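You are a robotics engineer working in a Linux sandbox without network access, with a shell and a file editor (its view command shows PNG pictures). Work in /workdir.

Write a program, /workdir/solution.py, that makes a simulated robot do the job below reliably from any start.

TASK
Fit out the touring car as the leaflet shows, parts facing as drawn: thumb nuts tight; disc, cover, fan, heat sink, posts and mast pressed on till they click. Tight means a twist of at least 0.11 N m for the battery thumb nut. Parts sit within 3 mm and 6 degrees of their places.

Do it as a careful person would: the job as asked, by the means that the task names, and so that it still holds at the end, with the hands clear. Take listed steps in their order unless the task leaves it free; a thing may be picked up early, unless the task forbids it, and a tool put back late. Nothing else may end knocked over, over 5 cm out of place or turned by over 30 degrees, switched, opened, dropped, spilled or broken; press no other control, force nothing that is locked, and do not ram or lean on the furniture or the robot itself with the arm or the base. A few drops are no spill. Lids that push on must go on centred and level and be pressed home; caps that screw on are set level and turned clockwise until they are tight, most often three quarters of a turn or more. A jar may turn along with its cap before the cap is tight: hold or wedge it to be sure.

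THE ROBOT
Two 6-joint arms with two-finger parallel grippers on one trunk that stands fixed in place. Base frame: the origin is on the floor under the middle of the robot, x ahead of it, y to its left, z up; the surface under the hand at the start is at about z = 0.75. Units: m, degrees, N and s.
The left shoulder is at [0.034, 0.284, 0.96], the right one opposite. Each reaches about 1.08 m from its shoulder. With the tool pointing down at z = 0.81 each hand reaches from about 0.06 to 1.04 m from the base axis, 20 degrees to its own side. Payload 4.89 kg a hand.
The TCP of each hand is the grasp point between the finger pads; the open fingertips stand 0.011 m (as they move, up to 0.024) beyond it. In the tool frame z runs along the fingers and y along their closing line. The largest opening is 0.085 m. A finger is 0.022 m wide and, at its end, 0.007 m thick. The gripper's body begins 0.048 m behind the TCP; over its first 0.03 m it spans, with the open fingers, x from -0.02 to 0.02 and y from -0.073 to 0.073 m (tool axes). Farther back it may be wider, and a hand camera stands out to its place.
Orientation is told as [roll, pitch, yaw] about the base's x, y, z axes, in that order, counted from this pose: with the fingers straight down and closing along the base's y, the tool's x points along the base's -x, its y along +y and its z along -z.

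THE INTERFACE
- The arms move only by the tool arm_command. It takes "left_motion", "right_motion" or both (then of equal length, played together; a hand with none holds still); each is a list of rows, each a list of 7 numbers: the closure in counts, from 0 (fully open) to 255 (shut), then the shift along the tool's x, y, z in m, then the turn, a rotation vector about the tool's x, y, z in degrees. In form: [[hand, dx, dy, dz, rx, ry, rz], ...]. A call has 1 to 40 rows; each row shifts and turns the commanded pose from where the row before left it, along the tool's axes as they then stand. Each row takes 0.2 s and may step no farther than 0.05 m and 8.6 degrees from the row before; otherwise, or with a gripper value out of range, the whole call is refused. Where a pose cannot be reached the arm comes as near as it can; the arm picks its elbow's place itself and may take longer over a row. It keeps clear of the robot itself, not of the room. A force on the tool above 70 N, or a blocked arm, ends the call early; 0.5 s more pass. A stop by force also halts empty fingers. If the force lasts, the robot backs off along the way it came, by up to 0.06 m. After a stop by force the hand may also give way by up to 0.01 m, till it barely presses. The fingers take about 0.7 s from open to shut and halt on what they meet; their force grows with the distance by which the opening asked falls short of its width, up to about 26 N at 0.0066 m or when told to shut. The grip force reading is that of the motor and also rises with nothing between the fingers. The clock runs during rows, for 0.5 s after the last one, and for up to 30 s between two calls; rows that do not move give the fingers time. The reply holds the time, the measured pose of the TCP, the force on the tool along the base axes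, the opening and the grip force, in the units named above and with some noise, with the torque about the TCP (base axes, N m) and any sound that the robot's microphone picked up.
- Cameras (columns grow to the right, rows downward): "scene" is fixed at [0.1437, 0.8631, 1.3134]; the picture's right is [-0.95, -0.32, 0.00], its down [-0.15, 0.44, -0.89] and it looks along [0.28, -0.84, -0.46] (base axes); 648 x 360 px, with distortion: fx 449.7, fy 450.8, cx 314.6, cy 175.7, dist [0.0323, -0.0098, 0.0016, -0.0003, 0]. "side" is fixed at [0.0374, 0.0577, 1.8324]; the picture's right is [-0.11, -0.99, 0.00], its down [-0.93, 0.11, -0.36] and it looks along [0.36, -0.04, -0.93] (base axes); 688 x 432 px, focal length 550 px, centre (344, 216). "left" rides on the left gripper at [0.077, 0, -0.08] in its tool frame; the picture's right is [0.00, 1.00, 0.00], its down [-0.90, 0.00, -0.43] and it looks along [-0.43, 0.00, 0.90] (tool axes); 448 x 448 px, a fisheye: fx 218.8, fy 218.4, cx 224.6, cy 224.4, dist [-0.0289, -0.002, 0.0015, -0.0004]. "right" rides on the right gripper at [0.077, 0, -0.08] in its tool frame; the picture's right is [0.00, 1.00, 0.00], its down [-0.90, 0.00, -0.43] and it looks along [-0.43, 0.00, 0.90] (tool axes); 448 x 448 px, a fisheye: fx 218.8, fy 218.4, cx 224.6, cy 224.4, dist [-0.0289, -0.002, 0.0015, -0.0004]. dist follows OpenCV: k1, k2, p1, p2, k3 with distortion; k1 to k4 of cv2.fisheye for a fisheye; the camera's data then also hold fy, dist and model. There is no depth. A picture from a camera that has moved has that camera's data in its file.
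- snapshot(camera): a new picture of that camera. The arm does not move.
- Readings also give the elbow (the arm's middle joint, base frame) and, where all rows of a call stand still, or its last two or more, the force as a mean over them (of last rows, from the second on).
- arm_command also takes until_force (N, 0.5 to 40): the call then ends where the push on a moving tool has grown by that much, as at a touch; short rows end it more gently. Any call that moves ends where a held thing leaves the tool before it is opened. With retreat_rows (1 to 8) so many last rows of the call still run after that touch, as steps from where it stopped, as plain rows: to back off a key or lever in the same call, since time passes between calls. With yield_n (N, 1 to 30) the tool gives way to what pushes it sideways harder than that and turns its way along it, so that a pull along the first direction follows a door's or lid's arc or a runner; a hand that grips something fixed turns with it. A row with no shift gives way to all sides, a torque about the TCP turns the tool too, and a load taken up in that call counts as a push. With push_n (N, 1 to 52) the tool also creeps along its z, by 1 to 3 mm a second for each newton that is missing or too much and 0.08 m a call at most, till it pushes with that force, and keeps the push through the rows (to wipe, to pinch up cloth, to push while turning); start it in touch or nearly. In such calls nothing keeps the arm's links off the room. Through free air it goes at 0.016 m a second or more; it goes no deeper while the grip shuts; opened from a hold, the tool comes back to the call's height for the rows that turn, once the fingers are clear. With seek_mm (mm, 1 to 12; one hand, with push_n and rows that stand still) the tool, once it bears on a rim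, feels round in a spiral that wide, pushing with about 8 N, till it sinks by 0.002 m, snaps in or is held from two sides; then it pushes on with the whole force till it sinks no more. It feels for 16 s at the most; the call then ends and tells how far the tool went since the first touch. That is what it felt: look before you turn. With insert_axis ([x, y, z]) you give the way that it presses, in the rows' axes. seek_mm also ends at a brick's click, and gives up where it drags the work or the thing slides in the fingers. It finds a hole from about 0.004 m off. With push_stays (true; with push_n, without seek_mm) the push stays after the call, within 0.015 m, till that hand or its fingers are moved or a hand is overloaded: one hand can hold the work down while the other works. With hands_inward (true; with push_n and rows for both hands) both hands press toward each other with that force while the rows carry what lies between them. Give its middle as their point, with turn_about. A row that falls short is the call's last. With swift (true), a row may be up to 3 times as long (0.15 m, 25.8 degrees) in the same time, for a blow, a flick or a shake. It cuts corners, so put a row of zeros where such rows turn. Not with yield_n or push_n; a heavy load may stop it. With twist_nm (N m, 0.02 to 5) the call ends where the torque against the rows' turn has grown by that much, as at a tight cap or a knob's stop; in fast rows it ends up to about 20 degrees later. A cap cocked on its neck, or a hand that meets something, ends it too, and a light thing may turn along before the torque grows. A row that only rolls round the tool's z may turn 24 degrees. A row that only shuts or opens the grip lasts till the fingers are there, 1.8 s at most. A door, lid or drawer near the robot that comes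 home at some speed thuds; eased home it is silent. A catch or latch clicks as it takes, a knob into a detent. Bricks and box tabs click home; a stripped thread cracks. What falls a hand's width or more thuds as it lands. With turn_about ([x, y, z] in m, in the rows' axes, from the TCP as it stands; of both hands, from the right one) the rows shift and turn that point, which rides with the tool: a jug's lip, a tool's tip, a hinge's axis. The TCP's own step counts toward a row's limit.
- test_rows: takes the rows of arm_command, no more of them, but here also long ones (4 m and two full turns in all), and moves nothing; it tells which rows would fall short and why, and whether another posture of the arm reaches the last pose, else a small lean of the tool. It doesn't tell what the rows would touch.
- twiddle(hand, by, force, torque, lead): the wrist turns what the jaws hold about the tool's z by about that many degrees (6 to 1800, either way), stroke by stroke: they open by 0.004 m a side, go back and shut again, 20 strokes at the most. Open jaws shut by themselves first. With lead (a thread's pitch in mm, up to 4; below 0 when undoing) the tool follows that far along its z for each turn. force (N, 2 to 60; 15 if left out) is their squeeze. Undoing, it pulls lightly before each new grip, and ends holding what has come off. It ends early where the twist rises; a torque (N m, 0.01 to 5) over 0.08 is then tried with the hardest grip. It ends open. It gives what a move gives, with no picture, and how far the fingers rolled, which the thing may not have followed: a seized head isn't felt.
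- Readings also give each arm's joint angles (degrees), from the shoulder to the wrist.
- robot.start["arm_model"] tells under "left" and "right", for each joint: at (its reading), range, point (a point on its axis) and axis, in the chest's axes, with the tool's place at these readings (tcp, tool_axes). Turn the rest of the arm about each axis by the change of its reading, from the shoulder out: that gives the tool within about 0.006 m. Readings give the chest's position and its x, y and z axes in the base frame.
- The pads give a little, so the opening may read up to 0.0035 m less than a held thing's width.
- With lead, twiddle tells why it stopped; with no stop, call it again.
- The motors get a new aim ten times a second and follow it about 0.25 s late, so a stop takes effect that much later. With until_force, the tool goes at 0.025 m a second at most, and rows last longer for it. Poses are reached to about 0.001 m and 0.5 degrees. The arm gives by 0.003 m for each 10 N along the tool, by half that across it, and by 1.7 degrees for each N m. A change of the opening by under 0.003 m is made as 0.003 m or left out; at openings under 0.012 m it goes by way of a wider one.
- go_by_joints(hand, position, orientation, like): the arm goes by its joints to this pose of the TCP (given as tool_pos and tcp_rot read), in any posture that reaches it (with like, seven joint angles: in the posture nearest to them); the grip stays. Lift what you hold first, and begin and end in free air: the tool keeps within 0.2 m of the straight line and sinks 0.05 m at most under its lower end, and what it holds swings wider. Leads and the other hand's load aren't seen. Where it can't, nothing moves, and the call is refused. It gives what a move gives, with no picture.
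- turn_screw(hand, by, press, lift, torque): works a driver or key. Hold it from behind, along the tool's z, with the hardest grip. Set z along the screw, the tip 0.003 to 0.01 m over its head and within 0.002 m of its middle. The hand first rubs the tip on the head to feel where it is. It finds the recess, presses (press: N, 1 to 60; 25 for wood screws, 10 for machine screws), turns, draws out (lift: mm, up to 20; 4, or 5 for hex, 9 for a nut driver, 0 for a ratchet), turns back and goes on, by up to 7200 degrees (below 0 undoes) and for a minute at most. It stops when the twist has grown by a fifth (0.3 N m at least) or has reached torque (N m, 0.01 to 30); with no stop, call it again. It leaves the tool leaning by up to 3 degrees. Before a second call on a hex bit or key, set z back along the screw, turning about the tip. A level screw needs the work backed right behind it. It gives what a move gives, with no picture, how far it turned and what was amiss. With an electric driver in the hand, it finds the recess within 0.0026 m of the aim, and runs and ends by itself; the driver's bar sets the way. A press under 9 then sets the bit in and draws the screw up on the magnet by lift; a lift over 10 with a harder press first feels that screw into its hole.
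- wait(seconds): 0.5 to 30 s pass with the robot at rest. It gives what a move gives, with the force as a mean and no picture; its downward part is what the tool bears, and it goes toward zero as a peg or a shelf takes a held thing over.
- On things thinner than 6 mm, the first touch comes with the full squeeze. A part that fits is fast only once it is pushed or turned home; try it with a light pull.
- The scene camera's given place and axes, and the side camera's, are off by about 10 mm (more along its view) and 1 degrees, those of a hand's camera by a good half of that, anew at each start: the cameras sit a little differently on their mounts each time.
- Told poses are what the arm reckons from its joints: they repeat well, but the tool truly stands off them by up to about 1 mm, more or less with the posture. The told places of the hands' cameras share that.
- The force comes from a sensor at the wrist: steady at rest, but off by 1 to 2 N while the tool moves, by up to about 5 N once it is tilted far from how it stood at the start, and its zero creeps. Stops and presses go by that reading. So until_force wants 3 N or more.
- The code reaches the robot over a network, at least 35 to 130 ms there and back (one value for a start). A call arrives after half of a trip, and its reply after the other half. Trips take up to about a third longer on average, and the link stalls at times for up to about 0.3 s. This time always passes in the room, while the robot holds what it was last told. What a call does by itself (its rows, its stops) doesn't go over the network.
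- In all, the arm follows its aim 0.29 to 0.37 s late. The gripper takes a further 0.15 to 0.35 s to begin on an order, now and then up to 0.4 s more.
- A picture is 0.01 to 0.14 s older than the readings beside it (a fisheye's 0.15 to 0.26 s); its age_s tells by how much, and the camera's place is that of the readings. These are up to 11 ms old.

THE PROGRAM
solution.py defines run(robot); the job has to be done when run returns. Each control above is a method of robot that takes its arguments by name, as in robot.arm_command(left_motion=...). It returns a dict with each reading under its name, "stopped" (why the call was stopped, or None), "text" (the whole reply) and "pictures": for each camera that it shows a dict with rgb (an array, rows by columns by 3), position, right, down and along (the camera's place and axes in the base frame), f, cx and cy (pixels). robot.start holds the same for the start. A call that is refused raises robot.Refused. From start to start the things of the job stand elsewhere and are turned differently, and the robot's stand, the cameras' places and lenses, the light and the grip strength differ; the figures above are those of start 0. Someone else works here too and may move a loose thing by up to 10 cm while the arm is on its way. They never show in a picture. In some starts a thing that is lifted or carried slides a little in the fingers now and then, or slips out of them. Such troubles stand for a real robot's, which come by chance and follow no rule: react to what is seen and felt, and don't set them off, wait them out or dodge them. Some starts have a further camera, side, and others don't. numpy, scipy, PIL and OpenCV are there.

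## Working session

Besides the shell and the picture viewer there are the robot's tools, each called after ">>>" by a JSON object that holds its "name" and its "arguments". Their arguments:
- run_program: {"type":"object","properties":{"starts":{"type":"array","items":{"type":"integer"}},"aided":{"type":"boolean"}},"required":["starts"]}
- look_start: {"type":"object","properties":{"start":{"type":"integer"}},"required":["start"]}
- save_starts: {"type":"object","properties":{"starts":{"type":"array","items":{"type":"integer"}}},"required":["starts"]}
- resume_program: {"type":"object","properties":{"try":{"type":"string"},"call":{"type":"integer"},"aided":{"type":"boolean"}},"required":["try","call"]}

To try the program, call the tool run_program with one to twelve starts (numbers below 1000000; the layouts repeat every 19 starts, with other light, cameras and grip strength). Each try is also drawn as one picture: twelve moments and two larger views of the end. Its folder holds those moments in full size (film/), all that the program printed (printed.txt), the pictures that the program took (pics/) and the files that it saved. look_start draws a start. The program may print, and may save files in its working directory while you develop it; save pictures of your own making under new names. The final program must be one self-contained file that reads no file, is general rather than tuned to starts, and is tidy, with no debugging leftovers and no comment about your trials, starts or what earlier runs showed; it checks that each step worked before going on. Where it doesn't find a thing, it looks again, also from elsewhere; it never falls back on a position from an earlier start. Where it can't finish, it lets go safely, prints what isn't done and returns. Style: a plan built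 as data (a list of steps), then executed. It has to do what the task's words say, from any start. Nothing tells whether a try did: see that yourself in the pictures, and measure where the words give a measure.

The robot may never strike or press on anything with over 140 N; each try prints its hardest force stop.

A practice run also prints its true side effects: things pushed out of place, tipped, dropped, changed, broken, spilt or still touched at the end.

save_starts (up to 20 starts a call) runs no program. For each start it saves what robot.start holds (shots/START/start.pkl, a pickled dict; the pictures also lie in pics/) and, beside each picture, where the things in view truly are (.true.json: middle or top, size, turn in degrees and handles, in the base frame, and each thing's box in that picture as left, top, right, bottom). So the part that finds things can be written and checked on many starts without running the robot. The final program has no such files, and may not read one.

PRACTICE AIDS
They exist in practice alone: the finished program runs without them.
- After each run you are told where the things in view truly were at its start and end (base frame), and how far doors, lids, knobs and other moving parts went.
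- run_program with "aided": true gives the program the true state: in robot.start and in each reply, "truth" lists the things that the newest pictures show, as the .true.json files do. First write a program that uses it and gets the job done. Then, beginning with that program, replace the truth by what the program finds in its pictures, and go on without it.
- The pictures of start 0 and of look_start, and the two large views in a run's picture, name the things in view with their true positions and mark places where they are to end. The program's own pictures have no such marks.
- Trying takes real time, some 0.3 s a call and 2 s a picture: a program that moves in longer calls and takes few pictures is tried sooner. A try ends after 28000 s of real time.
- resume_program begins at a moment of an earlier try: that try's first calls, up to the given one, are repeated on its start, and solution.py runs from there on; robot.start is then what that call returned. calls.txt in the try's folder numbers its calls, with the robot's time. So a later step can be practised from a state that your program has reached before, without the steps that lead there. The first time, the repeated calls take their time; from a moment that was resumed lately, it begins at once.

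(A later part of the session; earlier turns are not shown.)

```bash
cd /workdir; cat src/45_search.py src/50_planning.py
```

```text
# ---------------------------------------------------------------------------------------------
# Finding parts
# ---------------------------------------------------------------------------------------------

SIGHT_LINES = Rotation.random(150, random_state=0).apply(Z)
FACES_UP = [SAME, turn(X, 180), turn(X, 90), turn(X, -90), turn(Y, 90), turn(Y, -90)]
# The share of its edges that a find needs, a view's say against a mark, and the seeds for each part.
SEARCH_ROUNDS = (0.57, 2, 1), (0.55, 2, 2), (0.5, 1, 2), (0.44, 0.4, 3), (0.42, 0.2, 4), (0.36, 1, 4)
# The shares of its edges with which a part counts as seen from close by, and as seen beyond doubt.
SEEN, PLAIN = 0.34, 0.55


class Skin:
    """Points on a kind's faces and edges, and the directions from which each is in sight."""

    def __init__(self, kind, count):
        solid = kind.solid
        self.step = step = round(np.sqrt(solid.skin(solid.step)[0][:, 6].sum() / count), 1)
        rows, paints = solid.skin(step)
        self.points, self.normals, self.areas = np.float32(rows[:, :3]), np.float32(rows[:, 3:6]), rows[:, 6]
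        self.paints = np.array([list(PAINTS).index(paint) for paint in paints])
        self.open = self.in_sight(solid, self.points) | (SIGHT_LINES @ self.normals.T < 0.05)

        rows = np.float32([[*(a + share * (b - a)), *((b - a) / len(shares)), *first, *second]
                           for prism in solid.prisms for a, b, first, second in prism.edges() if length(b - a) > 0.6
                           for shares in [spread(length(b - a) / (1.3 * step))] for share in shares])
        rows = rows[solid.outermost(rows[:, :3], -0.3)]
        self.rims, self.runs, self.faces = rows[:, :3], rows[:, 3:6], (rows[:, 6:9], rows[:, 9:])
        self.sharp = (self.faces[0] * self.faces[1]).sum(1) < 0.8
        self.rims_open = self.in_sight(solid, self.rims + 0.7 * unit(sum(self.faces)))

    @staticmethod
    def in_sight(solid, points):
        return np.array([~hidden(500 * line, points, [(solid, SAME)]) for line in SIGHT_LINES])

    def likeness(self, poses, evidence):
        """For each pose, the summed log odds of the pixels that the part would cover, and their number."""
        rotations, places = np.float32(poses[:, :3, :3]), np.float32(poses[:, None, :3, 3])
        points = self.points @ rotations.transpose(0, 2, 1) + places
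        total = count = 0
        for witness in evidence:
            odds, seen, distances = witness.weigh(points, self.paints)
            eyes = ((np.float32(witness.view.eye) - places) @ rotations)[:, 0]
            facing = np.maximum(eyes @ self.normals.T - (self.points * self.normals).sum(1), 0)
            pixels = facing * (seen & self.open[(eyes @ SIGHT_LINES.T).argmax(1)]) / distances ** 3
            weights = self.areas * witness.view.focal.prod()
            total, count = total + (pixels * odds) @ weights, count + pixels @ weights
        return total, count

    def score(self, poses, evidence, doubt):
        """How well each pose agrees with the colours and edges in the views; doubt is what an edge costs."""
        rotations, places = np.float32(poses[:, :3, :3]), np.float32(poses[:, None, :3, 3])
        points, runs = (rows @ rotations.transpose(0, 2, 1) for rows in (self.rims, self.runs))
        points += places
        total = self.likeness(poses, evidence)[0] / 25
        for witness in evidence:
            eyes = ((np.float32(witness.view.eye) - places) @ rotations)[:, 0]
            first, second = (eyes @ normals.T > (self.rims * normals).sum(1) for normals in self.faces)
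            drawn = ((first != second) | (self.sharp & first)) & self.rims_open[(eyes @ SIGHT_LINES.T).argmax(1)]
            shown, lengths = witness.trace(points[drawn], runs[drawn])
            total += np.bincount(np.nonzero(drawn)[0], (shown - doubt) * lengths, len(poses))
        return total


skin_of = lru_cache(maxsize=None)(Skin)


def nearest_like(kind, pose, other):
    """The pose of a part that looks the same as this one and is turned the least from another."""
    return min((pose @ like for like in kind.turns), key=lambda turned: angle_between(turned, other))


def alike(kind, a, b):
    """The angle between two poses of a part, leaving out the turns that keep its shape."""
    return angle_between(nearest_like(kind, a, b), b)


def distinct(kind, poses):
    kept = []
    for pose in poses:
        if all(alike(kind, pose, other) > 12 or length((pose - other)[:3, 3]) > 3 for other in kept):
            kept.append(pose)
    return kept


@lru_cache(maxsize=None)
def resting_turns(kind):
    """The distinct ways in which a part can lie with one of its axes upright."""
    turns = [turn(Z, heading) @ face_up for heading, face_up in product(range(0, 360, 20), FACES_UP)]
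    return np.array(distinct(kind, [pose for pose in turns
                                    if kind is MAST or np.ptp(moved(pose, kind.solid.corners)[:, 2]) < 62]))


def squared(kind, pose):
    """The like pose of a round part in which its x axis is level."""
    if kind.axis is None:
        return pose
    level = np.cross(pose[:3, :3] @ kind.axis, Z)
    return pose @ turn(kind.axis, signed_angle(X, level @ pose[:3, :3], kind.axis)) if length(level) > 0.2 else pose


def lettered(kind, pose, views):
    """The like pose of a round part in which its lettering lies where the views show it."""
    angles = np.arange(-180, 180)
    normals = np.c_[np.sin(np.radians(angles)), 0 * angles, np.cos(np.radians(angles))]
    letters = np.any([(angles >= start) & (angles <= end) for start, end in kind.lettering], 0)
    rows = np.array([-11, -10, -6.5, -5.5, -4.5, -3.5, 1, 2])
    points, votes = moved(pose, 18 * normals[:, None] + rows[:, None] * Y), np.zeros(len(angles))
    for view in views:
        red, green, _ = np.moveaxis(view.sample(view.project(points)), -1, 0)
        plain = [0, 1, -2, -1]
        contrast = (red[:, 2:-2].mean(1) - red[:, plain].mean(1)) / ((green - red)[:, plain].mean(1) + 20)
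        facing = (unit(view.eye - points[:, 4]) * (normals @ pose[:3, :3].T)).sum(1)
        clear = (facing > 0.3) & ((green - red)[:, plain].mean(1) > 15) & ~hidden(view.eye, points[:, 4], [view.hand])
        votes += clear * facing * (np.clip(contrast / 0.3, 0, 1) - 0.4)
    scores = np.array([votes @ np.roll(letters, angle) for angle in angles])
    best = angles[scores > scores.max() - 0.8]
    return pose @ turn(Y, np.degrees(np.angle(np.exp(1j * np.radians(best)).sum())))


@dataclass
class Fit:
    """A pose with what speaks for it: the log odds of its pixels and the edges found, and their counts."""
    pose: np.ndarray
    odds: float
    pixels: float
    found: float
    edges: float

    @property
    def score(self):
        return self.odds / 25 + 2.5 * self.found - 1.15 * self.edges

    @property
    def support(self):
        return self.found / (self.edges + 10) * (self.odds > 0)


@dataclass
class Finder:
    """Fits a kind of part to some views, among known things and on a floor of known heights."""
    kind: Kind
    evidence: list
    things: list
    floor: object = ground

    def gaps_below(self, poses):
        points = np.vstack([skin_of(self.kind, 250).points, self.kind.solid.corners])
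        points = points @ poses[:, :3, :3].transpose(0, 2, 1) + poses[:, None, :3, 3]
        return (points[..., 2] - self.floor(points)).min(1)

    def climb(self, poses, steps, doubt, tries=10):
        """Improve each pose by random steps that shrink; tell the poses, the best first."""
        skin, count = skin_of(self.kind, 250), len(poses)
        levers = np.array([length(np.cross(skin.points, axis)).max() for axis in (X, Y, Z)])
        for step in steps:
            trials = np.repeat(poses, tries, 0)
            twists = RANDOM.normal(0, step, (len(trials), 6)) * (RANDOM.random((len(trials), 6)) < 0.5)
            twists[::tries] = 0
            trials[:, :3, 3] += (trials[:, :3, :3] @ twists[:, :3, None])[..., 0]
            trials[:, :3, :3] = trials[:, :3, :3] @ Rotation.from_rotvec(twists[:, 3:] / levers).as_matrix()
            gaps = self.gaps_below(trials)
            trials[:, 2, 3] -= np.where(np.arange(len(trials)) % tries > tries / 3, gaps, np.minimum(gaps, 0))
            scores = skin.score(trials, self.evidence, doubt).reshape(count, tries)
            poses = trials[np.arange(count) * tries + scores.argmax(1)]
        return poses[np.argsort(-scores.max(1))]

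    def likely_poses(self, place, count):
        """Some poses near a place that fit the views, the best first."""
        turns, radius = resting_turns(self.kind), self.kind.solid.radius
        poses, step = np.repeat(turns, 700 // len(turns), 0), 2.5 + 0.1 * radius
        poses[:, :3, 3] = place + RANDOM.normal(0, 2 + 0.2 * radius, (len(poses), 3))
        poses[:, 2, 3] -= self.gaps_below(poses)
        scores = skin_of(self.kind, 250).score(poses, self.evidence, 0.1).reshape(len(turns), -1)
        poses = poses.reshape(len(turns), -1, 4, 4)[np.arange(len(turns)), scores.argmax(1)]
        poses = self.climb(poses[np.argsort(-scores.max(1))[:4 * count]], np.geomspace(step, step / 2, 6), 0.1)
        return self.climb(poses[:count], np.geomspace(step * 0.7, 0.4, 22), 0.25)

    def polish(self, pose, spreads=(2.0, 1.2, 0.8), **bounds):
        """Lay a pose on the edges in the views, and judge it."""
        def screens(view):
            return self.things + [view.hand, (BOARD_TOP, SAME)]

        solid, views = self.kind.solid, [witness.view for witness in self.evidence]
        pose = refine(solid, pose, views, screens, spreads, **bounds)
        (odds,), (pixels,) = skin_of(self.kind, 1200).likeness(pose[None], self.evidence)
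        found, edges = np.sum([Contour(view, solid, pose, screens(view), 2).support() for view in views], 0)
        return Fit(pose, odds, pixels, found, edges)

    def locate(self, expected):
        """The best fit near an expected pose, after comparing it with the same shape turned over and about."""
        kind = self.kind
        poses = distinct(kind, self.likely_poses(expected[:3, 3], 8))[:3]
        turned = distinct(kind, [poses[0] @ spin @ face_up for face_up in FACES_UP for spin in FOUR_WAYS])[1:]
        poses += list(self.climb(np.array(turned), np.geomspace(2, 0.4, 8), 0.3)[:3])
        fits = [self.polish(pose) for pose in distinct(kind, poses) + [expected]]
        least = max(fit.support for fit in fits) - 0.3
        return max((fit for fit in fits if fit.support > least), key=lambda fit: fit.score)


def witnesses(evidence, place, count):
    """The views that show a place best."""
    def merit(witness):
        *_, seen, distances = witness.lookup(place + 12 * np.array([0 * X, X, -X, Y, -Y]))
        return seen.mean() / distances[0] ** 2

    return [witness for witness in sorted(evidence, key=merit, reverse=True)[:count] if merit(witness) > 0]


def overlaps(kind, pose, things):
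    """Whether a part in this pose would stand partly inside something else."""
    points = moved(pose, skin_of(kind, 250).points)
    return any((solid.clearance(moved(inverse(other), points)) < -2).mean() > 0.06 for solid, other in things)


def plan_grid(xs, ys, z):
    return np.stack(np.meshgrid(xs, ys, [z], indexing="ij"), -1)[:, :, 0]


def mark_maps(evidence, paints, dissent, floor, step=3.0):
    """A plan of the table and how strongly the views show each paint there; dissent caps one view's say against."""
    plan = plan_grid(np.arange(*TABLE[0], step), np.arange(-380, TABLE[1][1] + 20, step), 0)
    indices, heights, maps = np.array([list(PAINTS).index(paint) for paint in paints]), floor(plan + 200 * Z), []
    for height in (6, 18, 45):
        plan[..., 2] = heights + height
        votes, counts = np.zeros((len(paints), *plan.shape[:2]), np.float32), np.ones(plan.shape[:2], np.float32)
        for witness in evidence:
            near = length(plan - witness.view.eye) < 400
            odds, seen, _ = witness.weigh(np.float32(plan[near]), indices[:, None])
            votes[:, near] += seen * np.maximum(odds, -dissent)
            counts[near] += seen
        maps.append(np.maximum(votes / counts, 0))
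    plan[..., 2] = heights + 10
    return plan, dict(zip(paints, np.max(maps, 0)))


def peaks(votes, size):
    """The cells of the strongest patches of about a size (in cells) on a map."""
    smooth = cv2.GaussianBlur(votes, (0, 0), size / 4)
    cells = np.argwhere((smooth == cv2.dilate(smooth, np.ones((2 * int(size / 2) + 1,) * 2))) & (smooth > 0.02))
    return sorted(map(tuple, cells), key=lambda cell: -smooth[cell])[:20]


def find_parts(scene, views, floor=ground, rounds=SEARCH_ROUNDS):
    """Give the missing parts the poses that explain the most of the views, the plainest finds first."""
    evidence, queue, tried = [Evidence(view, scene.things()) for view in views], [], []

    def consider(kind, place):
        tried.append((kind, place))
        finder = Finder(kind, witnesses(evidence, place, 5), scene.things(), floor)
        if finder.evidence:
            queue.append((finder.polish(finder.likely_poses(place, 5)[0], (1.5, 0.8)), kind, finder.evidence))

    for least, dissent, seeds in rounds:
        missing = [part for part in scene.parts if part.pose is None]
        kinds = [part.kind for part in missing]
        if not kinds:
            break
        plan, maps = mark_maps(evidence, sorted({paint for kind in kinds for paint in kind.marks}), dissent, floor)
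        for kind in dict.fromkeys(kinds):
            for paint in kind.marks[:seeds]:
                places = [plan[cell] for cell in peaks(maps[paint], kind.solid.radius / 3)]
                places = [place for place in places if all(k is not kind or length(place - p) > 9 for k, p in tried)]
                for place in places[:kinds.count(kind) * seeds]:
                    consider(kind, place)
        doubtful = []
        while queue:
            entry = fit, kind, near = queue.pop(int(np.argmax([entry[0].score for entry in queue])))
            part = next((part for part in missing if part.kind is kind and part.pose is None), None)
            left = skin_of(kind, 1200).likeness(fit.pose[None], near)[1][0] / (fit.pixels + 1)
            if part is None or left < 0.5 or overlaps(kind, fit.pose, scene.things()):
                continue
            if sum(length(fit.pose[:3, 3] - place) < size for place, size in part.mirages) > (fit.support > PLAIN):
                continue
            if fit.support < least:
                doubtful.append(entry)
                continue
            part.pose = nearest_like(kind, fit.pose, SAME)
            for witness in evidence:
                witness.set_aside(kind.solid, fit.pose)
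        queue += doubtful
# ---------------------------------------------------------------------------------------------
# Keeping clear: the scene as points, routes and viewpoints
# ---------------------------------------------------------------------------------------------

CLOUD_LEVELS = (0, 48, 1.5), (48, 115, 4.0), (115, 330, 10.0)
DETOURS = sorted(product(range(0, 280, 20), (0, 70, 150)), key=sum)
ARM_RADIUS = 68.0


@dataclass(eq=False)
class Part:
    """One part, where and how plainly it was last seen, and the finds, grips and lifts that came to nothing."""
    kind: Kind
    pose: np.ndarray = None
    plain: bool = False
    fitted: bool = False
    mirages: list = field(default_factory=list)
    bad_grips: list = field(default_factory=list)
    snags: list = field(default_factory=list)

    @property
    def place(self):
        return self.pose[:3, 3]


@dataclass
class Scene:
    parts: list
    leaflet: np.ndarray = None

    def things(self, without=None):
        """Everything that stands on the bench, as solids with their poses."""
        fixed = [(CAR, SAME), (FIXTURES, SAME), (BIN, SAME), (LEAFLET, self.leaflet)]
        loose = [(part.kind.solid, part.pose) for part in self.parts if part is not without]
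        return [(solid, pose) for solid, pose in fixed + loose if pose is not None]

    def cloud(self, centre, without=None, levels=CLOUD_LEVELS):
        """Points on the bench and its things, the sparser the farther they are from a centre."""
        (x0, x1), (y0, y1) = BOARD
        points = [moved(pose, solid.cloud) for solid, pose in self.things(without)] + [WALL.cloud]
        points += [np.linspace((*a, 0), (*b, 0), 600) for a, b in
                   (((x0, y0), (x1, y0)), ((x0, y1), (x1, y1)), ((x0, y0), (x0, y1)), ((x1, y0), (x1, y1)))]
        points, chosen = np.vstack(points), []
        for near, far, step in levels:
            steps = np.arange(-far, far, step)
            floor = centre + np.stack(np.meshgrid(steps, steps, [0]), -1).reshape(-1, 3)
            floor[:, 2] = ground(floor)
            ring = np.vstack([points, floor])
            distance = length(ring - centre)
            ring = ring[(distance >= near) & (distance < far)]
            chosen.append(ring[np.unique(np.floor(ring / step) @ (1, 2e3, 4e6), return_index=True)[1]])
        return np.vstack(chosen).astype(np.float32)

    def tops(self, without=None):
        """A floor that has the broad tops of the things as well, for points that are not far below them."""
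        heights = np.full((700, 500), TABLE_TOP, np.float32)

        def cells(points):
            return tuple(np.int32(points[..., i] / 2 + size / 2).clip(0, size - 1)
                         for i, size in enumerate(heights.shape))

        for solid, pose in self.things(without):
            if solid not in (BIN, LEAFLET):
                points = moved(pose, solid.cloud)
                np.maximum.at(heights, cells(points), points[:, 2])
        heights = cv2.erode(cv2.dilate(heights, np.ones((2, 2))), np.ones((4, 4)))

        def floor(points):
            top = heights[cells(points)]
            return np.maximum(np.where(points[..., 2] > top - 15, top, TABLE_TOP), ground(points))

        return floor


def headroom(tool, cloud, blocks, margin):
    """How far the hand can advance from a pose before it comes within a margin of a cloud."""
    x, y, z = moved(inverse(tool).astype(np.float32), cloud).T
    y, least = np.abs(y), np.inf
    near = (np.abs(x) < 115) & (y < 90)
    x, y, z = x[near], y[near], z[near]
    for x0, x1, y0, y1, front, extra in blocks.tolist():
        room = margin + extra
        inside = (x > x0 - room) & (x < x1 + room) & (y > y0 - room) & (y < y1 + room)
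        least = min(least, z[inside].min(initial=np.inf) - front - min(margin, 1 + margin ** 2 / 12) - extra)
    return least


def gap(solid, pose, cloud):
    """How far a solid stays from a cloud, up to 10 mm; below zero if it reaches into it."""
    near = cloud[length(cloud - pose[:3, 3]) < solid.radius + 10]
    return solid.clearance(moved(inverse(pose), near)).min(initial=10)


def lean_of(tool):
    """The tilt that takes a hand from pointing straight down to this pose, as a rotation vector."""
    axis = np.cross(-Z, tool[:3, 2])
    return unit(axis) * np.degrees(np.arctan2(length(axis), -tool[2, 2]))


def spin_of(tool):
    return signed_angle(-X, (turn(lean_of(tool), -1) @ tool)[:3, 0], Z)


def hand_pose(place, spin, lean=(0, 0, 0)):
    return placed(turn(lean) @ turn(Z, spin) @ HAND_DOWN, place)


def raised(pose, height):
    return shift(z=height) @ pose


def sweep(start, end, spin):
    """Poses from one to another, close together, the hand spinning by so many degrees."""
    leans, first = np.array([lean_of(start), lean_of(end)]), spin_of(start)
    count = max(length(end[:3, 3] - start[:3, 3]) / 22, np.hypot(spin, length(leans[1] - leans[0])) / 8, 1)
    return [hand_pose(start[:3, 3] + share * (end - start)[:3, 3], first + share * spin,
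                      leans[0] + share * (leans[1] - leans[0]))
            for share in np.linspace(0, 1, int(np.ceil(count)) + 1)[1:]]


class Planner:
    """Finds poses and ways for one arm that keep it off the scene, the wall and the other arm."""

    def __init__(self, scene, arm, other):
        self.scene, self.arm, self.other, self.barred = scene, arm, other, []

    def joints(self, tool, beside=None, slack=7):
        """The joint angles for a pose in which the arm's links are free, or None."""
        posture = self.arm.posture(tool, slack)
        if posture is None:
            return None
        angles, (elbow, forearm, wrist) = posture
        links = np.vstack([np.linspace(elbow, forearm, 5), (forearm + wrist) / 2, wrist])
        gaps = [links[:, 0] - WALL_X, links[:, 2] - 40, BIN.clearance(links),
                TRUNK.clearance(moved(inverse(self.arm.base), links))]
        if self.scene.leaflet is not None:
            gaps.append(LEAFLET.clearance(moved(inverse(self.scene.leaflet), links)))
        if beside is not None:
            gaps.append(length(np.vstack([links, tool[:3, 3]])[:, None] - beside) - ARM_RADIUS)
        return angles if min(map(np.min, gaps)) > ARM_RADIUS else None

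    def other_links(self):
        tool = self.other.tool
        elbow, forearm, wrist = self.other.posture(tool, slack=-4)[1]
        return np.vstack([np.linspace(elbow, forearm, 5), np.linspace(wrist, tool[:3, 3], 4),
                          (tool @ self.other.mount)[:3, 3]])

    def route(self, goal, opening=None, load=None, before=()):
        """The lowest free way to a pose, after another way. A load is a part with the hand's pose in its frame."""
        start, opening = before[-1] if before else self.arm.tool, self.arm.opening if opening is None else opening
        blocks = hand_blocks(opening, opening)
        middle = (start[:3, 3] + goal[:3, 3]) / 2
        reach = length(goal[:3, 3] - middle) + 330
        cloud = self.scene.cloud(middle, load and load[0], [(0, reach, 7.0)])
        beside, last = self.other_links(), self.joints(goal, slack=4)
        first = self.joints(start, slack=4) if before else self.arm.angles
        if first is None or last is None:
            raise Trouble("the pose is out of reach")
        expected = (last - first) @ (self.arm.linkage.axes[:, 2] * (1, 0, 0, 0, 0, 1))
        spin = wrapped(spin_of(goal) - spin_of(start), expected)

        def is_clear(pose, margin):
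            return (self.joints(pose, beside, 4) is not None and headroom(pose, cloud, blocks, margin) >= 0
                    and (not load or gap(load[0].kind.solid, pose @ inverse(load[1]), cloud) >= margin))

        def free(way, margin):
            aways = [min(length(pose[:3, 3] - end[:3, 3]) for end in (start, goal)) for pose in way]
            return all(away <= 3 or is_clear(pose, min(margin, away / 3)) for pose, away in zip(way, aways))

        def above(end, height, inward):
            back = (self.arm.shoulder - end[:3, 3]) * (1, 1, 0)
            return shift(*inward * (length(back) > 560) * unit(back) + max(height - end[2, 3], 0) * Z) @ end

        def ways():
            direct = sweep(start, goal, spin)
            if free(direct, 10):
                yield direct
            for margin, (rise, inward) in product((10, 1), DETOURS):
                up, over = (above(end, min(start[2, 3], goal[2, 3]) + rise, inward) for end in (start, goal))
                legs = sweep(start, up, 0), sweep(up, over, spin), sweep(over, goal, 0)
                if free(legs[2], margin) and free(legs[0], margin) and free(legs[1], 10):
                    yield sum(legs if margin > 1 else [leg + leg[-1:] * 2 for leg in legs], [])

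        for way in islice(ways(), 0, 16, 3):
            if self.arm.can_follow([*before, *way]):
                return way
        raise Trouble("there is no free way")

    def approach(self, goal, opening, standoff):
        """A free way to a pose from which the hand can advance straight to a goal."""
        for more in (0, 30, 70, 120):
            with suppress(Trouble):
                way = self.route(goal @ shift(z=-standoff - more), opening)
                if self.arm.can_follow(way + [goal]):
                    return way
        raise Trouble("there is no free way")

    def way_out(self, part, grip, step=4.0):
        """The way to lift a gripped part by. It goes aside where the part or the hand would brush something."""
        solid, pose, blocks = part.kind.solid, grip.take @ inverse(grip.hold), hand_blocks(grip.width, grip.width)
        cloud = self.scene.cloud(pose[:3, 3], part)
        near = cloud[cloud[:, 2] > moved(pose, solid.corners)[:, 2].min() + 1]
        near = near[length((near - pose[:3, 3])[:, :2]) < solid.radius + 85]
        before, room = solid.clearance(moved(inverse(pose), near)) - 0.5, headroom(grip.take, cloud, blocks, 0.3)

        def rub(offset):
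            """How much nearer than a safe gap things come to the part, and tenfold how far they reach into it."""
            close = length(near - offset - pose[:3, 3]) < solid.radius + 5
            after = solid.clearance(moved(inverse(pose), near[close] - offset))
            hand = min(min(room, 0) - 0.5 - headroom(shift(*offset) @ grip.take, cloud, blocks, 0.3), 5)
            return ((np.minimum(before[close], 5) - after).max(initial=0)
                    + 10 * (np.minimum(before[close], -0.5) - after).max(initial=max(hand, 0))
                    + 10 * sum(length(pose[:3, 3] + offset - snag) < 10 for snag in part.snags))

        queue, done = [(0, 0, [(0, 0, 0)])], set()
        while True:
            _, cost, cells = heappop(queue)
            offset = step * np.array(cells[-1])
            if cells[-1] in done or length(offset[:2]) > 80:
                continue
            if offset[2] > 90 or offset[2] > 44 and gap(solid, shift(*offset) @ pose, cloud) > 8:
                return [shift(*step * np.array(cell)) @ grip.take for cell in cells]
            done.add(cells[-1])
            cost, (x, y, z) = cost + rub(offset), cells[-1]
            for move in product((-1, 0, 1), (-1, 0, 1), (0, 1)):
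                total, cell = cost + length(np.array(move)), (x + move[0], y + move[1], z + move[2])
                heappush(queue, (total - 2 * cell[2], total, cells + [cell]))

    def effort(self, tool, angles):
        """What it takes to get to a pose with these joint angles, in about seconds."""
        return np.abs(angles - self.arm.angles).max() / 40 + length(tool[:3, 3] - self.arm.tool[:3, 3]) / 400

    def viewpoints(self, target, size, nearest, slants, part):
        """Hand poses that show a place of some size, or a part there, from no nearer than a distance."""
        cloud = self.scene.cloud(target, levels=[(0, 130, 5.0), (130, 430, 10.0)])
        screens = self.scene.things(part)
        blocks, beside = hand_blocks(WIDE_OPEN, WIDE_OPEN), self.other_links()
        sight, found = turn(Y, -18)[:3, 2], []
        spots = target + size * np.array([0 * X, X / 2, -X / 2, Y / 2, -Y / 2])
        for spin, slant in product(range(0, 360, 30), slants):
            facing = turn(Z, spin) @ HAND_DOWN @ turn(Y, 18 - slant)
            for distance in nearest + np.array([0, 18, 40, 70, 110, 170]):
                tool = placed(facing, target - facing[:3, :3] @ (distance * sight + CAMERA_MOUNT[:3, 3]))
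                angles = self.joints(tool, beside) if headroom(tool, cloud, blocks, 9) > 3 else None
                if angles is not None:
                    eye = (tool @ CAMERA_MOUNT)[:3, 3]
                    found.append(Viewpoint(tool, angles, eye, 1 - hidden(eye, spots, screens).mean()))
                    break
        return found


@dataclass(eq=False)
class Viewpoint:
    tool: np.ndarray
    angles: np.ndarray
    eye: np.ndarray
    in_sight: float
```

```bash
cd /workdir; cat src/52_grips.py src/55_calibration.py src/60_cell.py
```

```text
# ---------------------------------------------------------------------------------------------
# Choosing grips
# ---------------------------------------------------------------------------------------------

# The room between each finger and the part, the margin round the hand, and what that stance costs.
STANCES = (5.0, 3.0, 0.0), (3.5, 1.5, 0.6), (2.2, 0.6, 1.8)
STEEPEST, LEAST_FIRM, LEAST_OPENING = 66.0, 0.22, 12.5
ASIDES, SKEWS = range(-14, 15, 2), (0, 8, -8, 15, -15, 22, -22)
HOVER = 42.0


class Hold:
    """A way to put the pads on a handle: the tool's frame when the fingertips are at its middle."""

    def __init__(self, kind, handle, frame):
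        self.kind, self.handle, self.width = kind, handle, handle.width
        self.frame = handle.frame @ frame @ shift(z=-fingertip(handle.width))

    @property
    def patch(self):
        """Points of the handle in the tool's frame."""
        return moved(inverse(self.frame), self.handle.points)

    @cached_property
    def deepest(self):
        """How far the hand can advance before it meets the part itself or has the whole handle."""
        blocks = hand_blocks(self.width, self.width + 2 * STANCES[0][0])
        blocks[:5, 2] += 1.2
        whole = min(self.patch[:, 2].max() - fingertip(self.width) + 3, 14)
        return min(headroom(self.frame, self.kind.solid.cloud, blocks, 1.0), whole)

    def slack(self, frame):
        """How much wider than the handle the fingers have to be to pass the part in another frame."""
        x, y, z = moved(inverse(frame), self.kind.solid.cloud).T
        passed = (np.abs(x) < PAD_WIDTH / 2 + 1) & (z < fingertip(self.width) + self.deepest)
        return 2 * np.abs(y[passed]).max(initial=self.width / 2) - self.width

    @cached_property
    def least_looseness(self):
        return self.looseness(self.deepest)

    def looseness(self, advance, least=LEAST_FIRM):
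        """What speaks against the grip at some depth: a small patch, or one far from the part's middle."""
        patch = self.patch
        inward, behind = PAD_WIDTH / 2 - np.abs(patch[:, 0]), fingertip(self.width) + advance - patch[:, 2]
        depths = np.min([inward, behind, PAD_LENGTH - behind, (inward + behind - 2.6) / np.sqrt(2)], 0)
        covered, (wide, high) = np.clip((depths - 0.5) / 2.5, 0, 1), self.handle.size
        firm = covered.mean() * high / 11 if self.handle.round else np.sqrt(covered.mean() * wide * high) / 14
        if firm < least:
            return np.inf
        middle = covered @ patch / covered.sum()
        return 1.5 / min(firm, 1) - 1.5 + length(moved(self.frame, middle)[:2]) / 12 + abs(middle[0]) / 20


@lru_cache(maxsize=2)
def holds_of(kind):
    holds = [Hold(kind, handle, turn(Y, angle) @ flip @ shift(aside)) for handle, angle, flip, aside in
             product(kind.handles, range(0, 360, 15), TWO_WAYS, ASIDES)]
    return np.array(holds), np.array([hold.frame[:3, :3] for hold in holds])


def slant(directions):
    """The angle between some directions and straight down."""
    return np.degrees(np.arccos(np.clip(-directions[..., 2], -1, 1)))


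def awkwardness(tools):
    """What it costs to hold the hand turned in these ways."""
    slants, rolls = slant(tools[..., :3, 2]), np.abs(slant(tools[..., :3, 1]) - 90)
    return np.where((slants < STEEPEST) & (rolls < 50), slants / 60 + rolls / 30, np.inf)


def tilt_of(kind, rotations):
    """How far a part is from standing as it does on the car, whichever way it faces."""
    ups = np.array([like[:3, 2] for like in kind.fits])
    return np.degrees(np.arccos(np.clip((rotations[..., 2, :3] @ ups.T).max(-1), -1, 1)))


def askew(kind, rotations):
    """How far a part is from lying flat on one of its sides."""
    ups = rotations[..., 2, :3]
    if kind.axis is None:
        return np.degrees(np.arccos(np.abs(ups).max(-1).clip(0, 1)))
    slope = np.degrees(np.arcsin(np.abs(ups @ kind.axis).clip(0, 1)))
    return slope if kind.lettering else np.minimum(slope, 90 - slope)


class OnSeat:
    """The ways to bring a part to its seat: in each of its like turns, and let go at each of some heights."""

    def __init__(self, kind, seat, heights):
        self.poses = np.array([raised(seat @ like, height) for height in heights for like in kind.fits])
        self.place = seat[:3, 3]

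    def costs(self, frames):
        early = self.poses[:, 2, 3] - self.poses[0, 2, 3]
        return 2 * awkwardness(self.poses[:, None, :3, :3] @ frames) + early[:, None] / 5

    def pose(self, way, hold):
        return self.poses[way]


class OnSpot:
    """The ways to set a part down at a free place, the cheaper the nearer it gets to standing as on the car."""

    LEANS = [turn(Y, angle) for angle in range(-45, 61, 15)] + [turn(X, 45), turn(X, -45)]
    DETOUR = 14

    def __init__(self, planner, part, pose, place):
        self.kind, self.place, self.tilt, self.ruled_out = part.kind, place, tilt_of(part.kind, pose), []
        corners, skin = part.kind.solid.corners, part.kind.solid.skin(1.5)[0]
        foot = corners[corners[:, 2] < corners[:, 2].min() + 1]
        height = np.average(skin[:, 2], weights=skin[:, 6]) - foot[:, 2].min()
        tipping = np.degrees(np.arctan(np.ptp(foot[:, :2], axis=0).min() / 2 / height))
        self.tipping = 5 if part.kind.lettering else 0.74 * tipping
        ways = list(product((0.3, 2.5, 5)[:2 + (self.tipping > 20)], self.LEANS, ANY_WAY[::2]))
        self.drops = np.array([drop for drop, _, _ in ways])
        self.tools = np.array([spin @ HAND_DOWN @ lean for _, lean, spin in ways])

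        cloud, blocks = planner.scene.cloud(place, part), hand_blocks(10, 45)
        leaning = [placed(spin @ turn(Y, 60) @ HAND_DOWN @ turn(Z, 180), place + 8 * Z) @ shift(z=-35)
                   for spin in ANY_WAY]
        shut = np.array([headroom(tool, cloud, blocks, 3) < 0 or planner.joints(tool) is None for tool in leaning])
        self.cramped = 2.0 * shut + 1.0 * np.roll(shut, 1) + 1.0 * np.roll(shut, -1)

    def costs(self, frames):
        """A part that is left on its side should point to where the hand can lean for the next grip."""
        kind = self.kind
        rotations = self.tools[:, None, :3, :3].astype(np.float32) @ np.float32(frames).transpose(0, 2, 1)
        tilts, skews = tilt_of(kind, rotations), askew(kind, rotations)
        headings = np.round(np.degrees(np.arctan2(rotations[..., 1, 2], rotations[..., 0, 2])) / 15).astype(int)
        facing = (rotations[..., 0, :] @ np.array([like[:3, 0] for like in kind.fits]).T).max(-1)
        ahead = 3 + tilts / 12 + self.DETOUR * (tilts > self.tilt - 25) + (tilts > 50) * self.cramped[headings]
        costs = np.select([tilts < self.tipping, (skews < 12) | (np.abs(tilts - self.tilt) < 10)],
                          [0.7 * (1 - facing), ahead], np.inf)
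        axes = [2] if kind.axis is not None and not kind.lettering else [0, 2]
        for pose in self.ruled_out:
            costs += 10 * ((rotations * pose[:3, :3]).sum(-2)[..., axes].min(-1) > 0.92)
        return costs + skews / 12 + (awkwardness(self.tools) + self.drops / 4)[:, None]

    def pose(self, way, hold):
        pose = placed(self.tools[way] @ inverse(hold.frame), self.place)
        return raised(pose, self.drops[way] + self.place[2] - moved(pose, self.kind.solid.corners)[:, 2].min())


@dataclass
class Grip:
    """How a part is moved: the tool's pose as it takes it and in the part's frame, the openings, and the goal."""
    take: np.ndarray
    hold: np.ndarray
    width: float
    opening: float
    release: float
    goal: np.ndarray
    seats: bool
    cost: float
    leads_on: bool = False

    @property
    def put(self):
        return self.goal @ self.hold


def choose_grip(planner, part, pose, target, skew=0, firm=LEAST_FIRM, budget=3000):
    """The best grip that takes a part from a pose to a target, or None. Skewed fingers turn it as they shut."""
    clouds = [planner.scene.cloud(place, part) for place in (pose[:3, 3], target.place)]
    since, known, best = planner.arm.angles, {}, None

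    def headrooms(end, tool, width, slack=0):
        """How far the hand can advance from a pose in each stance, and its joint angles there."""
        key = end, width, *tool.round(1).ravel().tolist()
        if key not in known:
            rooms = [headroom(tool, clouds[end], hand_blocks(width, width + 2 * room + slack), margin)
                     for room, margin, _ in STANCES]
            barred = any(length((tool - other)[:3, 3]) < 35 and angle_between(tool, other) < 10
                         for other in planner.barred)
            known[key] = rooms, planner.joints(tool) if rooms[-1] > -12 and not barred else None
        return known[key]

    holds, frames = holds_of(part.kind)
    tools = pose[:3, :3] @ frames
    failures = sum((tools * tool[:3, :3]).sum((1, 2)) > 2.85 for tool in part.bad_grips)
    costs = awkwardness(tools) + 3 * failures ** 2
    holds, frames, costs = (values[np.isfinite(costs)] for values in (holds, frames, costs))
    costs = costs + np.repeat(target.costs(frames[::len(ASIDES)]), len(ASIDES), 1)
    for index in np.flatnonzero(np.isfinite(costs).any(0)):
        costs[:, index] += holds[index].least_looseness
    blocked, hopeful = set(), np.flatnonzero(np.isfinite(costs))
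    for way, index in zip(*np.unravel_index(hopeful[np.argsort(costs.flat[hopeful], kind="stable")], costs.shape)):
        hold, cost = holds[index], costs[way, index]
        if cost >= (best.cost if best else np.inf) or len(known) > budget:
            break
        if index in blocked:
            continue
        tips = shift(*moved(pose @ hold.frame, fingertip(hold.width) * Z))
        start = tips @ turn(Z, skew) @ inverse(tips) @ pose @ hold.frame
        slack = skew and hold.slack(inverse(pose) @ start)
        takes, first = headrooms(0, start, hold.width, slack)
        if first is None or hold.looseness(min(hold.deepest, takes[-1]), firm) == np.inf:
            blocked.add(index)
            continue
        goal = target.pose(way, hold)
        puts, last = headrooms(1, goal @ hold.frame, hold.width)
        if last is None:
            continue
        cost += (np.abs(first - since).max() + np.abs(last - first).max()) / 1500 - hold.least_looseness
        for (take, (room, _, cramp)), (put, (release, _, pinch)) in product(zip(takes, STANCES), zip(puts, STANCES)):
            advance = min(hold.deepest, take, put)
            total = cost + cramp + pinch + hold.looseness(advance, firm) + slack / 5
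            if total < (best.cost if best else np.inf):
                openings = (max(hold.width + more, LEAST_OPENING) for more in (2 * room + slack, 2 * release))
                best = Grip(start @ shift(z=advance), hold.frame @ shift(z=advance), hold.width, *openings,
                            goal, isinstance(target, OnSeat), total)
    return best


def free_spots(planner, part):
    """Places on an arm's side of the board that have much room round them and are near a part, the best first."""
    columns = (-100, 380) if planner.arm.side == "left" else (-380, 100)
    spots = plan_grid(np.arange(*columns, 10), np.arange(*BOARD[1], 10), 0).reshape(-1, 3)
    spots = spots[within(spots, BOARD, part.kind.solid.radius + 12)]
    points = np.vstack([moved(pose, solid.cloud[::6]) for solid, pose in planner.scene.things(part)])
    rooms = np.array([(length(points[:, :2] - spot[:2]) - 0.3 * points[:, 2]).min() for spot in spots])
    merits, chosen = np.minimum(rooms, part.kind.solid.radius + 60) - length(spots - part.place) / 25, []
    for index in np.argsort(-merits):
        if not chosen or rooms[index] > part.kind.solid.radius + 8 and min(length(spots[index] - chosen)) > 70:
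            chosen.append(spots[index])
    return chosen[:3]


def plan_move(planner, part, seat, moves):
    """The grip that brings a part to its seat or, where that is awkward, to a place that it can go on from."""
    direct = choose_grip(planner, part, part.pose, seat)
    if direct and direct.cost < 6 + 3 * moves:
        return direct

    def leads_on(pose, place):
        if tilt_of(part.kind, pose) < 50:
            upright = placed(turn(Z, signed_angle(X, pose[:3, 0], Z)), place)
            return bool(choose_grip(planner, part, raised(upright, -part.kind.solid.corners[:, 2].min()), seat))
        onward = (choose_grip(planner, part, pose, seat)
                  or choose_grip(planner, part, pose, OnSpot(planner, part, pose, place)))
        return bool(onward) and onward.cost < 22

    fallback = None
    for place in free_spots(planner, part):
        spot = OnSpot(planner, part, part.pose, place)
        for _ in range(3):
            grip = choose_grip(planner, part, part.pose, spot)
            if grip is None:
                break
            if direct and direct.cost < grip.cost + 2:
                return direct
            grip.leads_on = leads_on(grip.goal, place)
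            if grip.leads_on:
                return grip
            fallback = fallback or grip
            spot.ruled_out.append(grip.goal)
    return direct or fallback


def plan_rescue(planner, part):
    """A shallow or skewed grip that brings a part out of a corner into the open, or None."""
    spot = OnSpot(planner, part, part.pose, free_spots(planner, part)[0])
    grips = [choose_grip(planner, part, part.pose, spot, skew, LEAST_FIRM / 2.5) for skew in SKEWS]
    return min(filter(None, grips), key=lambda grip: grip.cost, default=None)


def standoff_for(part, grip):
    """How far back from a grip the fingertips are clear of the part."""
    depth = fingertip(grip.width) - moved(inverse(grip.hold), part.kind.solid.corners)[:, 2].min()
    return min(depth, 40) + 12


def rehearse(planner, part, grip):
    """Whether the arm has ways to a grip and on to its goal. An end that it cannot get to is barred."""
    end = grip.take
    with suppress(Trouble):
        way = planner.approach(grip.take, grip.opening, standoff_for(part, grip))
        way += [grip.take, *planner.way_out(part, grip)]
        if planner.joints(way[-1]) is not None and planner.arm.can_follow(way):
            end = grip.put
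            way += planner.route(raised(grip.put, HOVER), grip.width, (part, grip.hold), way)
            if planner.arm.can_follow(way + [grip.put]):
                return True
    planner.barred.append(end)
    note("  barred", "take" if end is grip.take else "put", show_pose(end))
    return False


def find_grip(planner, part, seat, moves):
    """The best grip for the next move of a part that the arm can carry out, or None."""
    planner.barred.clear()
    for _ in range(12):
        grip = plan_move(planner, part, seat, moves) or plan_rescue(planner, part)
        if grip is None or rehearse(planner, part, grip):
            return grip
    return None


def presses(planner, part, depth):
    """Poses in which the shut fingertips touch the middle of a part's top and can go on down, the best first."""
    above = part.place + 100 * Z
    top = above - Z * part.kind.solid.cast(moved(inverse(part.pose), above), -part.pose[2:3, :3])[0][0]
    cloud, blocks, found = planner.scene.cloud(top, part), hand_blocks(0, 0), []
    leans = [0 * X] + [angle * spin[:3, 0] for angle in (12, 25) for spin in ANY_WAY[::3]]
    for lean, spin in product(leans, range(0, 360, 30)):
        tool = hand_pose(top, spin, lean) @ shift(z=-fingertip(0))
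        angles = planner.joints(tool)
        if angles is not None and headroom(raised(tool, -depth), cloud, blocks, 2) > 0:
            found.append((length(lean) / 3 + planner.effort(tool, angles), tool))
    return [tool for _, tool in sorted(found, key=lambda entry: entry[0])]


# ---------------------------------------------------------------------------------------------
# Finding the bench, and how each camera sits on its hand
# ---------------------------------------------------------------------------------------------

BOARD_HEIGHT = 766.0


def rough_bench(views, step=6.0):
    """The bench's pose in the base frame: where a blue board on a wooden table fits the views best."""
    grid = plan_grid(np.arange(-500, 1700, step), np.arange(-1100, 1100, step), BOARD_HEIGHT)
    blueness = np.zeros(grid.shape[:2], np.float32)
    for view in views:
        pixels = view.project(grid)
        colours = view.sample(pixels)
        brightness = colours.mean(-1)
        tint = (colours[..., 2] - colours[..., 0]) / (3 * brightness + 60)
        seen = view.covers(pixels, 0.02) & (brightness > 0.5 * np.percentile(view.rgb, 75))
        blueness += seen * np.clip((tint + 0.05) / 0.08, -1, 1)
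    reach, fits = np.arange(-600, 600, step), []
    for heading in np.arange(0, 360, 1.5):
        local = moved(turn(Z, -heading), plan_grid(reach, reach, 0))
        wood = within(local, ((-520, 420), (-230, TABLE[1][1]))) & ~within(local, MAT)
        board = within(local, BOARD) & ~within(local, ((-160, 200), (-110, 95)))
        pattern = (1.0 * board - (wood & ~within(local, BOARD))).astype(np.float32)
        _, score, _, (j, i) = cv2.minMaxLoc(cv2.matchTemplate(blueness, pattern, cv2.TM_CCORR))
        fits.append((score, heading, i, j))
    _, heading, i, j = max(fits)
    return placed(turn(Z, heading), grid[i, j] + (600, 600, 0))


def calibrate(arm, views, solids, spreads):
    """Fit an arm's view of the bench and its camera's mount; tell what share of the edges agree."""
    stiffness = np.diag(1 / np.square([5, 5, 10, 0.8, 0.8, 0.8, 40, 40, 3, 0.02, 0.02, 5]))
    for spread_px in spreads:
        contours, jacobians, reach = [], [], 2 * spread_px + 1
        for view, solid in product(views, solids):
            contour = Contour(view, solid, SAME, [view.hand, (WHEELS, SAME)], reach)
            contours.append(contour)
            jacobians.append(np.c_[-twist_jacobian(contour, view.camera), twist_jacobian(contour, SAME)])
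        for view in views[:6] if spread_px < 2 else []:
            contour = Contour(view, finger_pads(view.opening), view.tool, (), reach)
            contours.append(contour)
            jacobians.append(np.pad(-twist_jacobian(contour, view.camera), ((0, 0), (0, 6))))
        bench = inverse(arm.base)
        level = placed(turn(Z, signed_angle(X, bench[:3, 0], Z)), (*bench[:2, 3], BOARD_HEIGHT))
        pull = stiffness @ np.r_[twist_between(arm.mount, CAMERA_MOUNT), twist_between(bench, level)]
        change, _ = solve_steps(contours, jacobians, stiffness, pull, spread_px * np.array([1, 0.8, 0.7, 0.7]))
        arm.mount, arm.base = twisted(arm.mount, change[:6]), inverse(twisted(bench, change[6:]))
    found, total = np.sum([contour.support() for contour in contours], 0)
    return found / total


def calibrate_finely(arm, views):
    """Calibrate from several offsets, since edges that are a bay's wall apart look alike, and keep the best."""
    best = 0, arm.base, arm.mount
    for offset in (0 * X, X, -X, Y, -Y, X, -X):
        arm.base, arm.mount = shift(*BAY_WALL * offset) @ best[1], best[2]
        agreement = calibrate(arm, views, [BOARD_TOP, BAY_TOPS], (1.5, 1.0, 0.8))
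        if agreement > best[0]:
            best = agreement, arm.base, arm.mount
    agreement, arm.base, arm.mount = best
    return agreement


def find_leaflet(views):
    """The pose of the leaflet on its stand behind the board: a white sheet on a darker table."""
    def border(inset):
        corners = np.array([(-211, 200), (-211, 0), (211, 0), (211, 200)]) + inset * np.array(
            [(1, 0), (1, 1), (-1, 1), (-1, 0)])
        flat = np.vstack([np.linspace(a, b, 14) for a, b in zip(corners, corners[1:])])
        return moved(LEAFLET.prisms[0].frame, np.c_[flat, 0 * flat[:, 0]])

    headings = np.array([turn(Z, heading) for heading in range(-36, 37, 3)])
    places = plan_grid(range(-240, 240, 12), range(-330, -110, 10), TABLE_TOP + 3).reshape(-1, 3)
    scores = np.zeros((len(headings), len(places)))
    for view in views:
        paleness = view.rgb.min(2).astype(np.float32)
        paleness = cv2.blur(np.minimum(paleness / np.percentile(paleness, 95), 1), (5, 5))
        for heading, row in zip(headings, scores):
            inner, outer = (view.project(places[:, None] + moved(heading, border(inset))) for inset in (12, -12))
            row += ((view.sample(inner, paleness) - view.sample(outer, paleness)) * view.covers(outer, 0.03)).sum(1)
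    best_heading, best_place = np.unravel_index(scores.argmax(), scores.shape)
    return refine(LEAFLET, placed(headings[best_heading], places[best_place]), views,
                  lambda view: [view.hand, (CAR, SAME)], (5, 3, 1.5), (20, 20, 0.3, 0.1, 0.1, 5))


# ---------------------------------------------------------------------------------------------
# The work cell: getting about and looking
# ---------------------------------------------------------------------------------------------

PARKS = {"left": hand_pose((380, 500, 1150), 0), "right": hand_pose((330, -350, 1170), 0)}
SURVEY_COLUMNS = {"left": (0, 140, 270, 380), "right": (-140, -280, -420)}
SURVEY_ROWS = (200, 40, -150)


class Cell:
    """Both arms and what they know of the bench. One arm works while the other is parked."""

    def __init__(self, robot, scene):
        self.robot, self.scene = robot, scene
        self.arms = [Arm(robot, side) for side in ("left", "right")]
        self.planners = {arm: Planner(scene, arm, other) for arm, other in (self.arms, self.arms[::-1])}
        self.parked, self.sighted = set(), list(self.arms)

    @property
    def snaps(self):
        return sum(arm.snaps for arm in self.arms)

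    def park(self, arm):
        if arm not in self.parked:
            arm.follow(self.planners[arm].route(arm.base @ PARKS[arm.side]))
            self.parked.add(arm)

    def call_up(self, arm):
        """Give an arm the bench to itself."""
        self.park(self.planners[arm].other)
        self.parked.discard(arm)
        return self.planners[arm]

    def nearest_arm(self, place):
        return self.sighted[-1 if place[0] < -100 else 0]

    def set_opening(self, arm, opening):
        """Open or shut the empty hand, higher up if there is no room for that where it is."""
        if abs(arm.opening - opening) > 1:
            tool, blocks = arm.tool, hand_blocks(*sorted((max(arm.opening, 0), opening)))
            cloud = self.scene.cloud(tool[:3, 3])
            rise = next((rise for rise in range(0, 120, 15) if headroom(raised(tool, rise), cloud, blocks, 4) > 0), 0)
            if rise:
                arm.follow([raised(tool, rise)], 15)
            arm.set_opening(opening)

    def look(self, arm, target, size, nearest, count, slants, part=None):
        """Pictures of a place from directions that differ, are open and are easy to get to."""
        planner, views = self.call_up(arm), []
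        self.set_opening(arm, WIDE_OPEN)
        choices = planner.viewpoints(np.asarray(target, float), size, nearest, slants, part)

        def merit(choice):
            sight = unit(choice.eye - target)
            apart = min([length(sight - unit(view.eye - target)) for view in views], default=0)
            return (4 * choice.in_sight + 3 * min(apart, 0.9) - length(choice.eye - target) / 60
                    - 0.25 * planner.effort(choice.tool, choice.angles))

        while choices and len(views) < count:
            choice = max(choices, key=merit)
            choices.remove(choice)
            try:
                way = planner.route(choice.tool)
            except Trouble:
                continue
            arm.follow(way)
            views.append(arm.picture())
        return views

    def overlook(self, arm, offset=0):
        """Pictures of an arm's share of the table."""
        columns = SURVEY_COLUMNS[arm.side]
        if len(self.sighted) == 1:
            columns = sorted(sum(SURVEY_COLUMNS.values(), ()))
        return [view for index, x in enumerate(columns) for y in SURVEY_ROWS[::(-1) ** index]
                for view in self.look(arm, (x + offset, y - offset / 2, 0), 30, 215, 1, (18,))]

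    def get_bearings(self):
        """Find the bench and the leaflet, calibrate the cameras and look for all the parts."""
        first = [View(self.robot.start["pictures"][arm.side], arm) for arm in self.arms]
        glares = [(view.rgb.min(2) > 250).mean() for view in first]
        first = [view for view, glare in zip(first, glares) if glare < 0.15 or glare == min(glares)]
        self.sighted, base = [view.arm for view in first], inverse(rough_bench(first))
        for arm in self.arms:
            arm.base = base
        self.scene.leaflet, survey = find_leaflet(first), []
        for arm in self.sighted:
            views = self.look(arm, (0, 20, 42), 60, 200, 6, (8, 30))
            calibrate(arm, views, [BOARD_TOP], (9, 6, 3))
            calibrate(arm, views, [BOARD_TOP, BAY_TOPS], (1.5, 1.0))
            self.scene.leaflet = find_leaflet(first + views)
            views += self.overlook(arm)
            agreement = calibrate_finely(arm, views)
            note(f"{arm.side} agreement {agreement:.2f} glare {glares}")
            if agreement > 0.45:
                arm.palette = Palette(views, self.scene.things())
                survey += views
        self.sighted = [arm for arm in self.sighted if arm.palette]
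        if not self.sighted:
            raise Trouble("the cameras do not show the car")
        for arm in self.arms:
            if arm not in self.sighted:
                arm.base = self.sighted[0].base
        find_parts(self.scene, survey)

    def close_up(self, arm, part):
        """A finder with pictures of the place where a part is thought to be."""
        radius, things = part.kind.solid.radius, self.scene.things(part)
        views = self.look(arm, part.place, radius, 95 + 0.6 * radius, 3, (15, 45), part)
        KEEP("close", part, views)
        if len(views) < 2:
            raise Trouble(f"the {arm.side} camera cannot get a view of it")
        floor = ground if part.place[2] < DECK_TOP else self.scene.tops(part)
        return Finder(part.kind, [Evidence(view, things) for view in views], things, floor)

    def inspect(self, arm, part, trusted):
        """Measure a part's pose from close by, and tell whether it is there. A trusted pose is favoured."""
        finder = self.close_up(arm, part)
        fit = finder.locate(part.pose)
        if trusted:
            near = finder.polish(part.pose, (1.2, 0.8, 0.8), doubt=(1, 1, 1, 2, 2, 2))
            note(f"  near {near.support:.2f} {near.score:.0f} free {fit.support:.2f} {fit.score:.0f}")
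            if near.support > SEEN and (near.score > fit.score - 30 or overlaps(part.kind, fit.pose, finder.things)):
                fit = near
        note(f"  seen {fit.support:.2f} odds {fit.odds / (fit.pixels + 1):.1f} {show_pose(fit.pose)}")
        if fit.support < SEEN:
            return False
        part.plain = fit.support > PLAIN
        part.pose = squared(part.kind, nearest_like(part.kind, fit.pose, part.pose))
        if part.kind.lettering:
            part.pose = lettered(part.kind, part.pose, [witness.view for witness in finder.evidence])
        return True

    def search(self, part):
        """Look for a part round the place where it was, keeping clear of that, and then all over the table."""
        last, tops = part.pose, self.scene.tops(part)

        def sweeps():
            if last is not None:
                arm, middle = self.nearest_arm(last[:3, 3]), last[:3, 3] * (1, 1, 0)
                yield [view for side in (X + Y, Y - X, -X - Y, X - Y)
                       for view in self.look(arm, middle + 45 * side, 30, 200, 1, (18,))], SEARCH_ROUNDS[:4]
            offset = RANDOM.uniform(-50, 50)
            yield [view for arm in self.sighted for view in self.overlook(arm, offset)], SEARCH_ROUNDS

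        for views, rounds in sweeps():
            KEEP("search", part, views)
            part.pose = None
            for floor in (tops, ground):
                find_parts(self.scene, views, floor, rounds)
                if part.pose is not None:
                    return
            part.pose = last
        part.mirages.clear()
        raise Trouble("it is nowhere to be seen")
```

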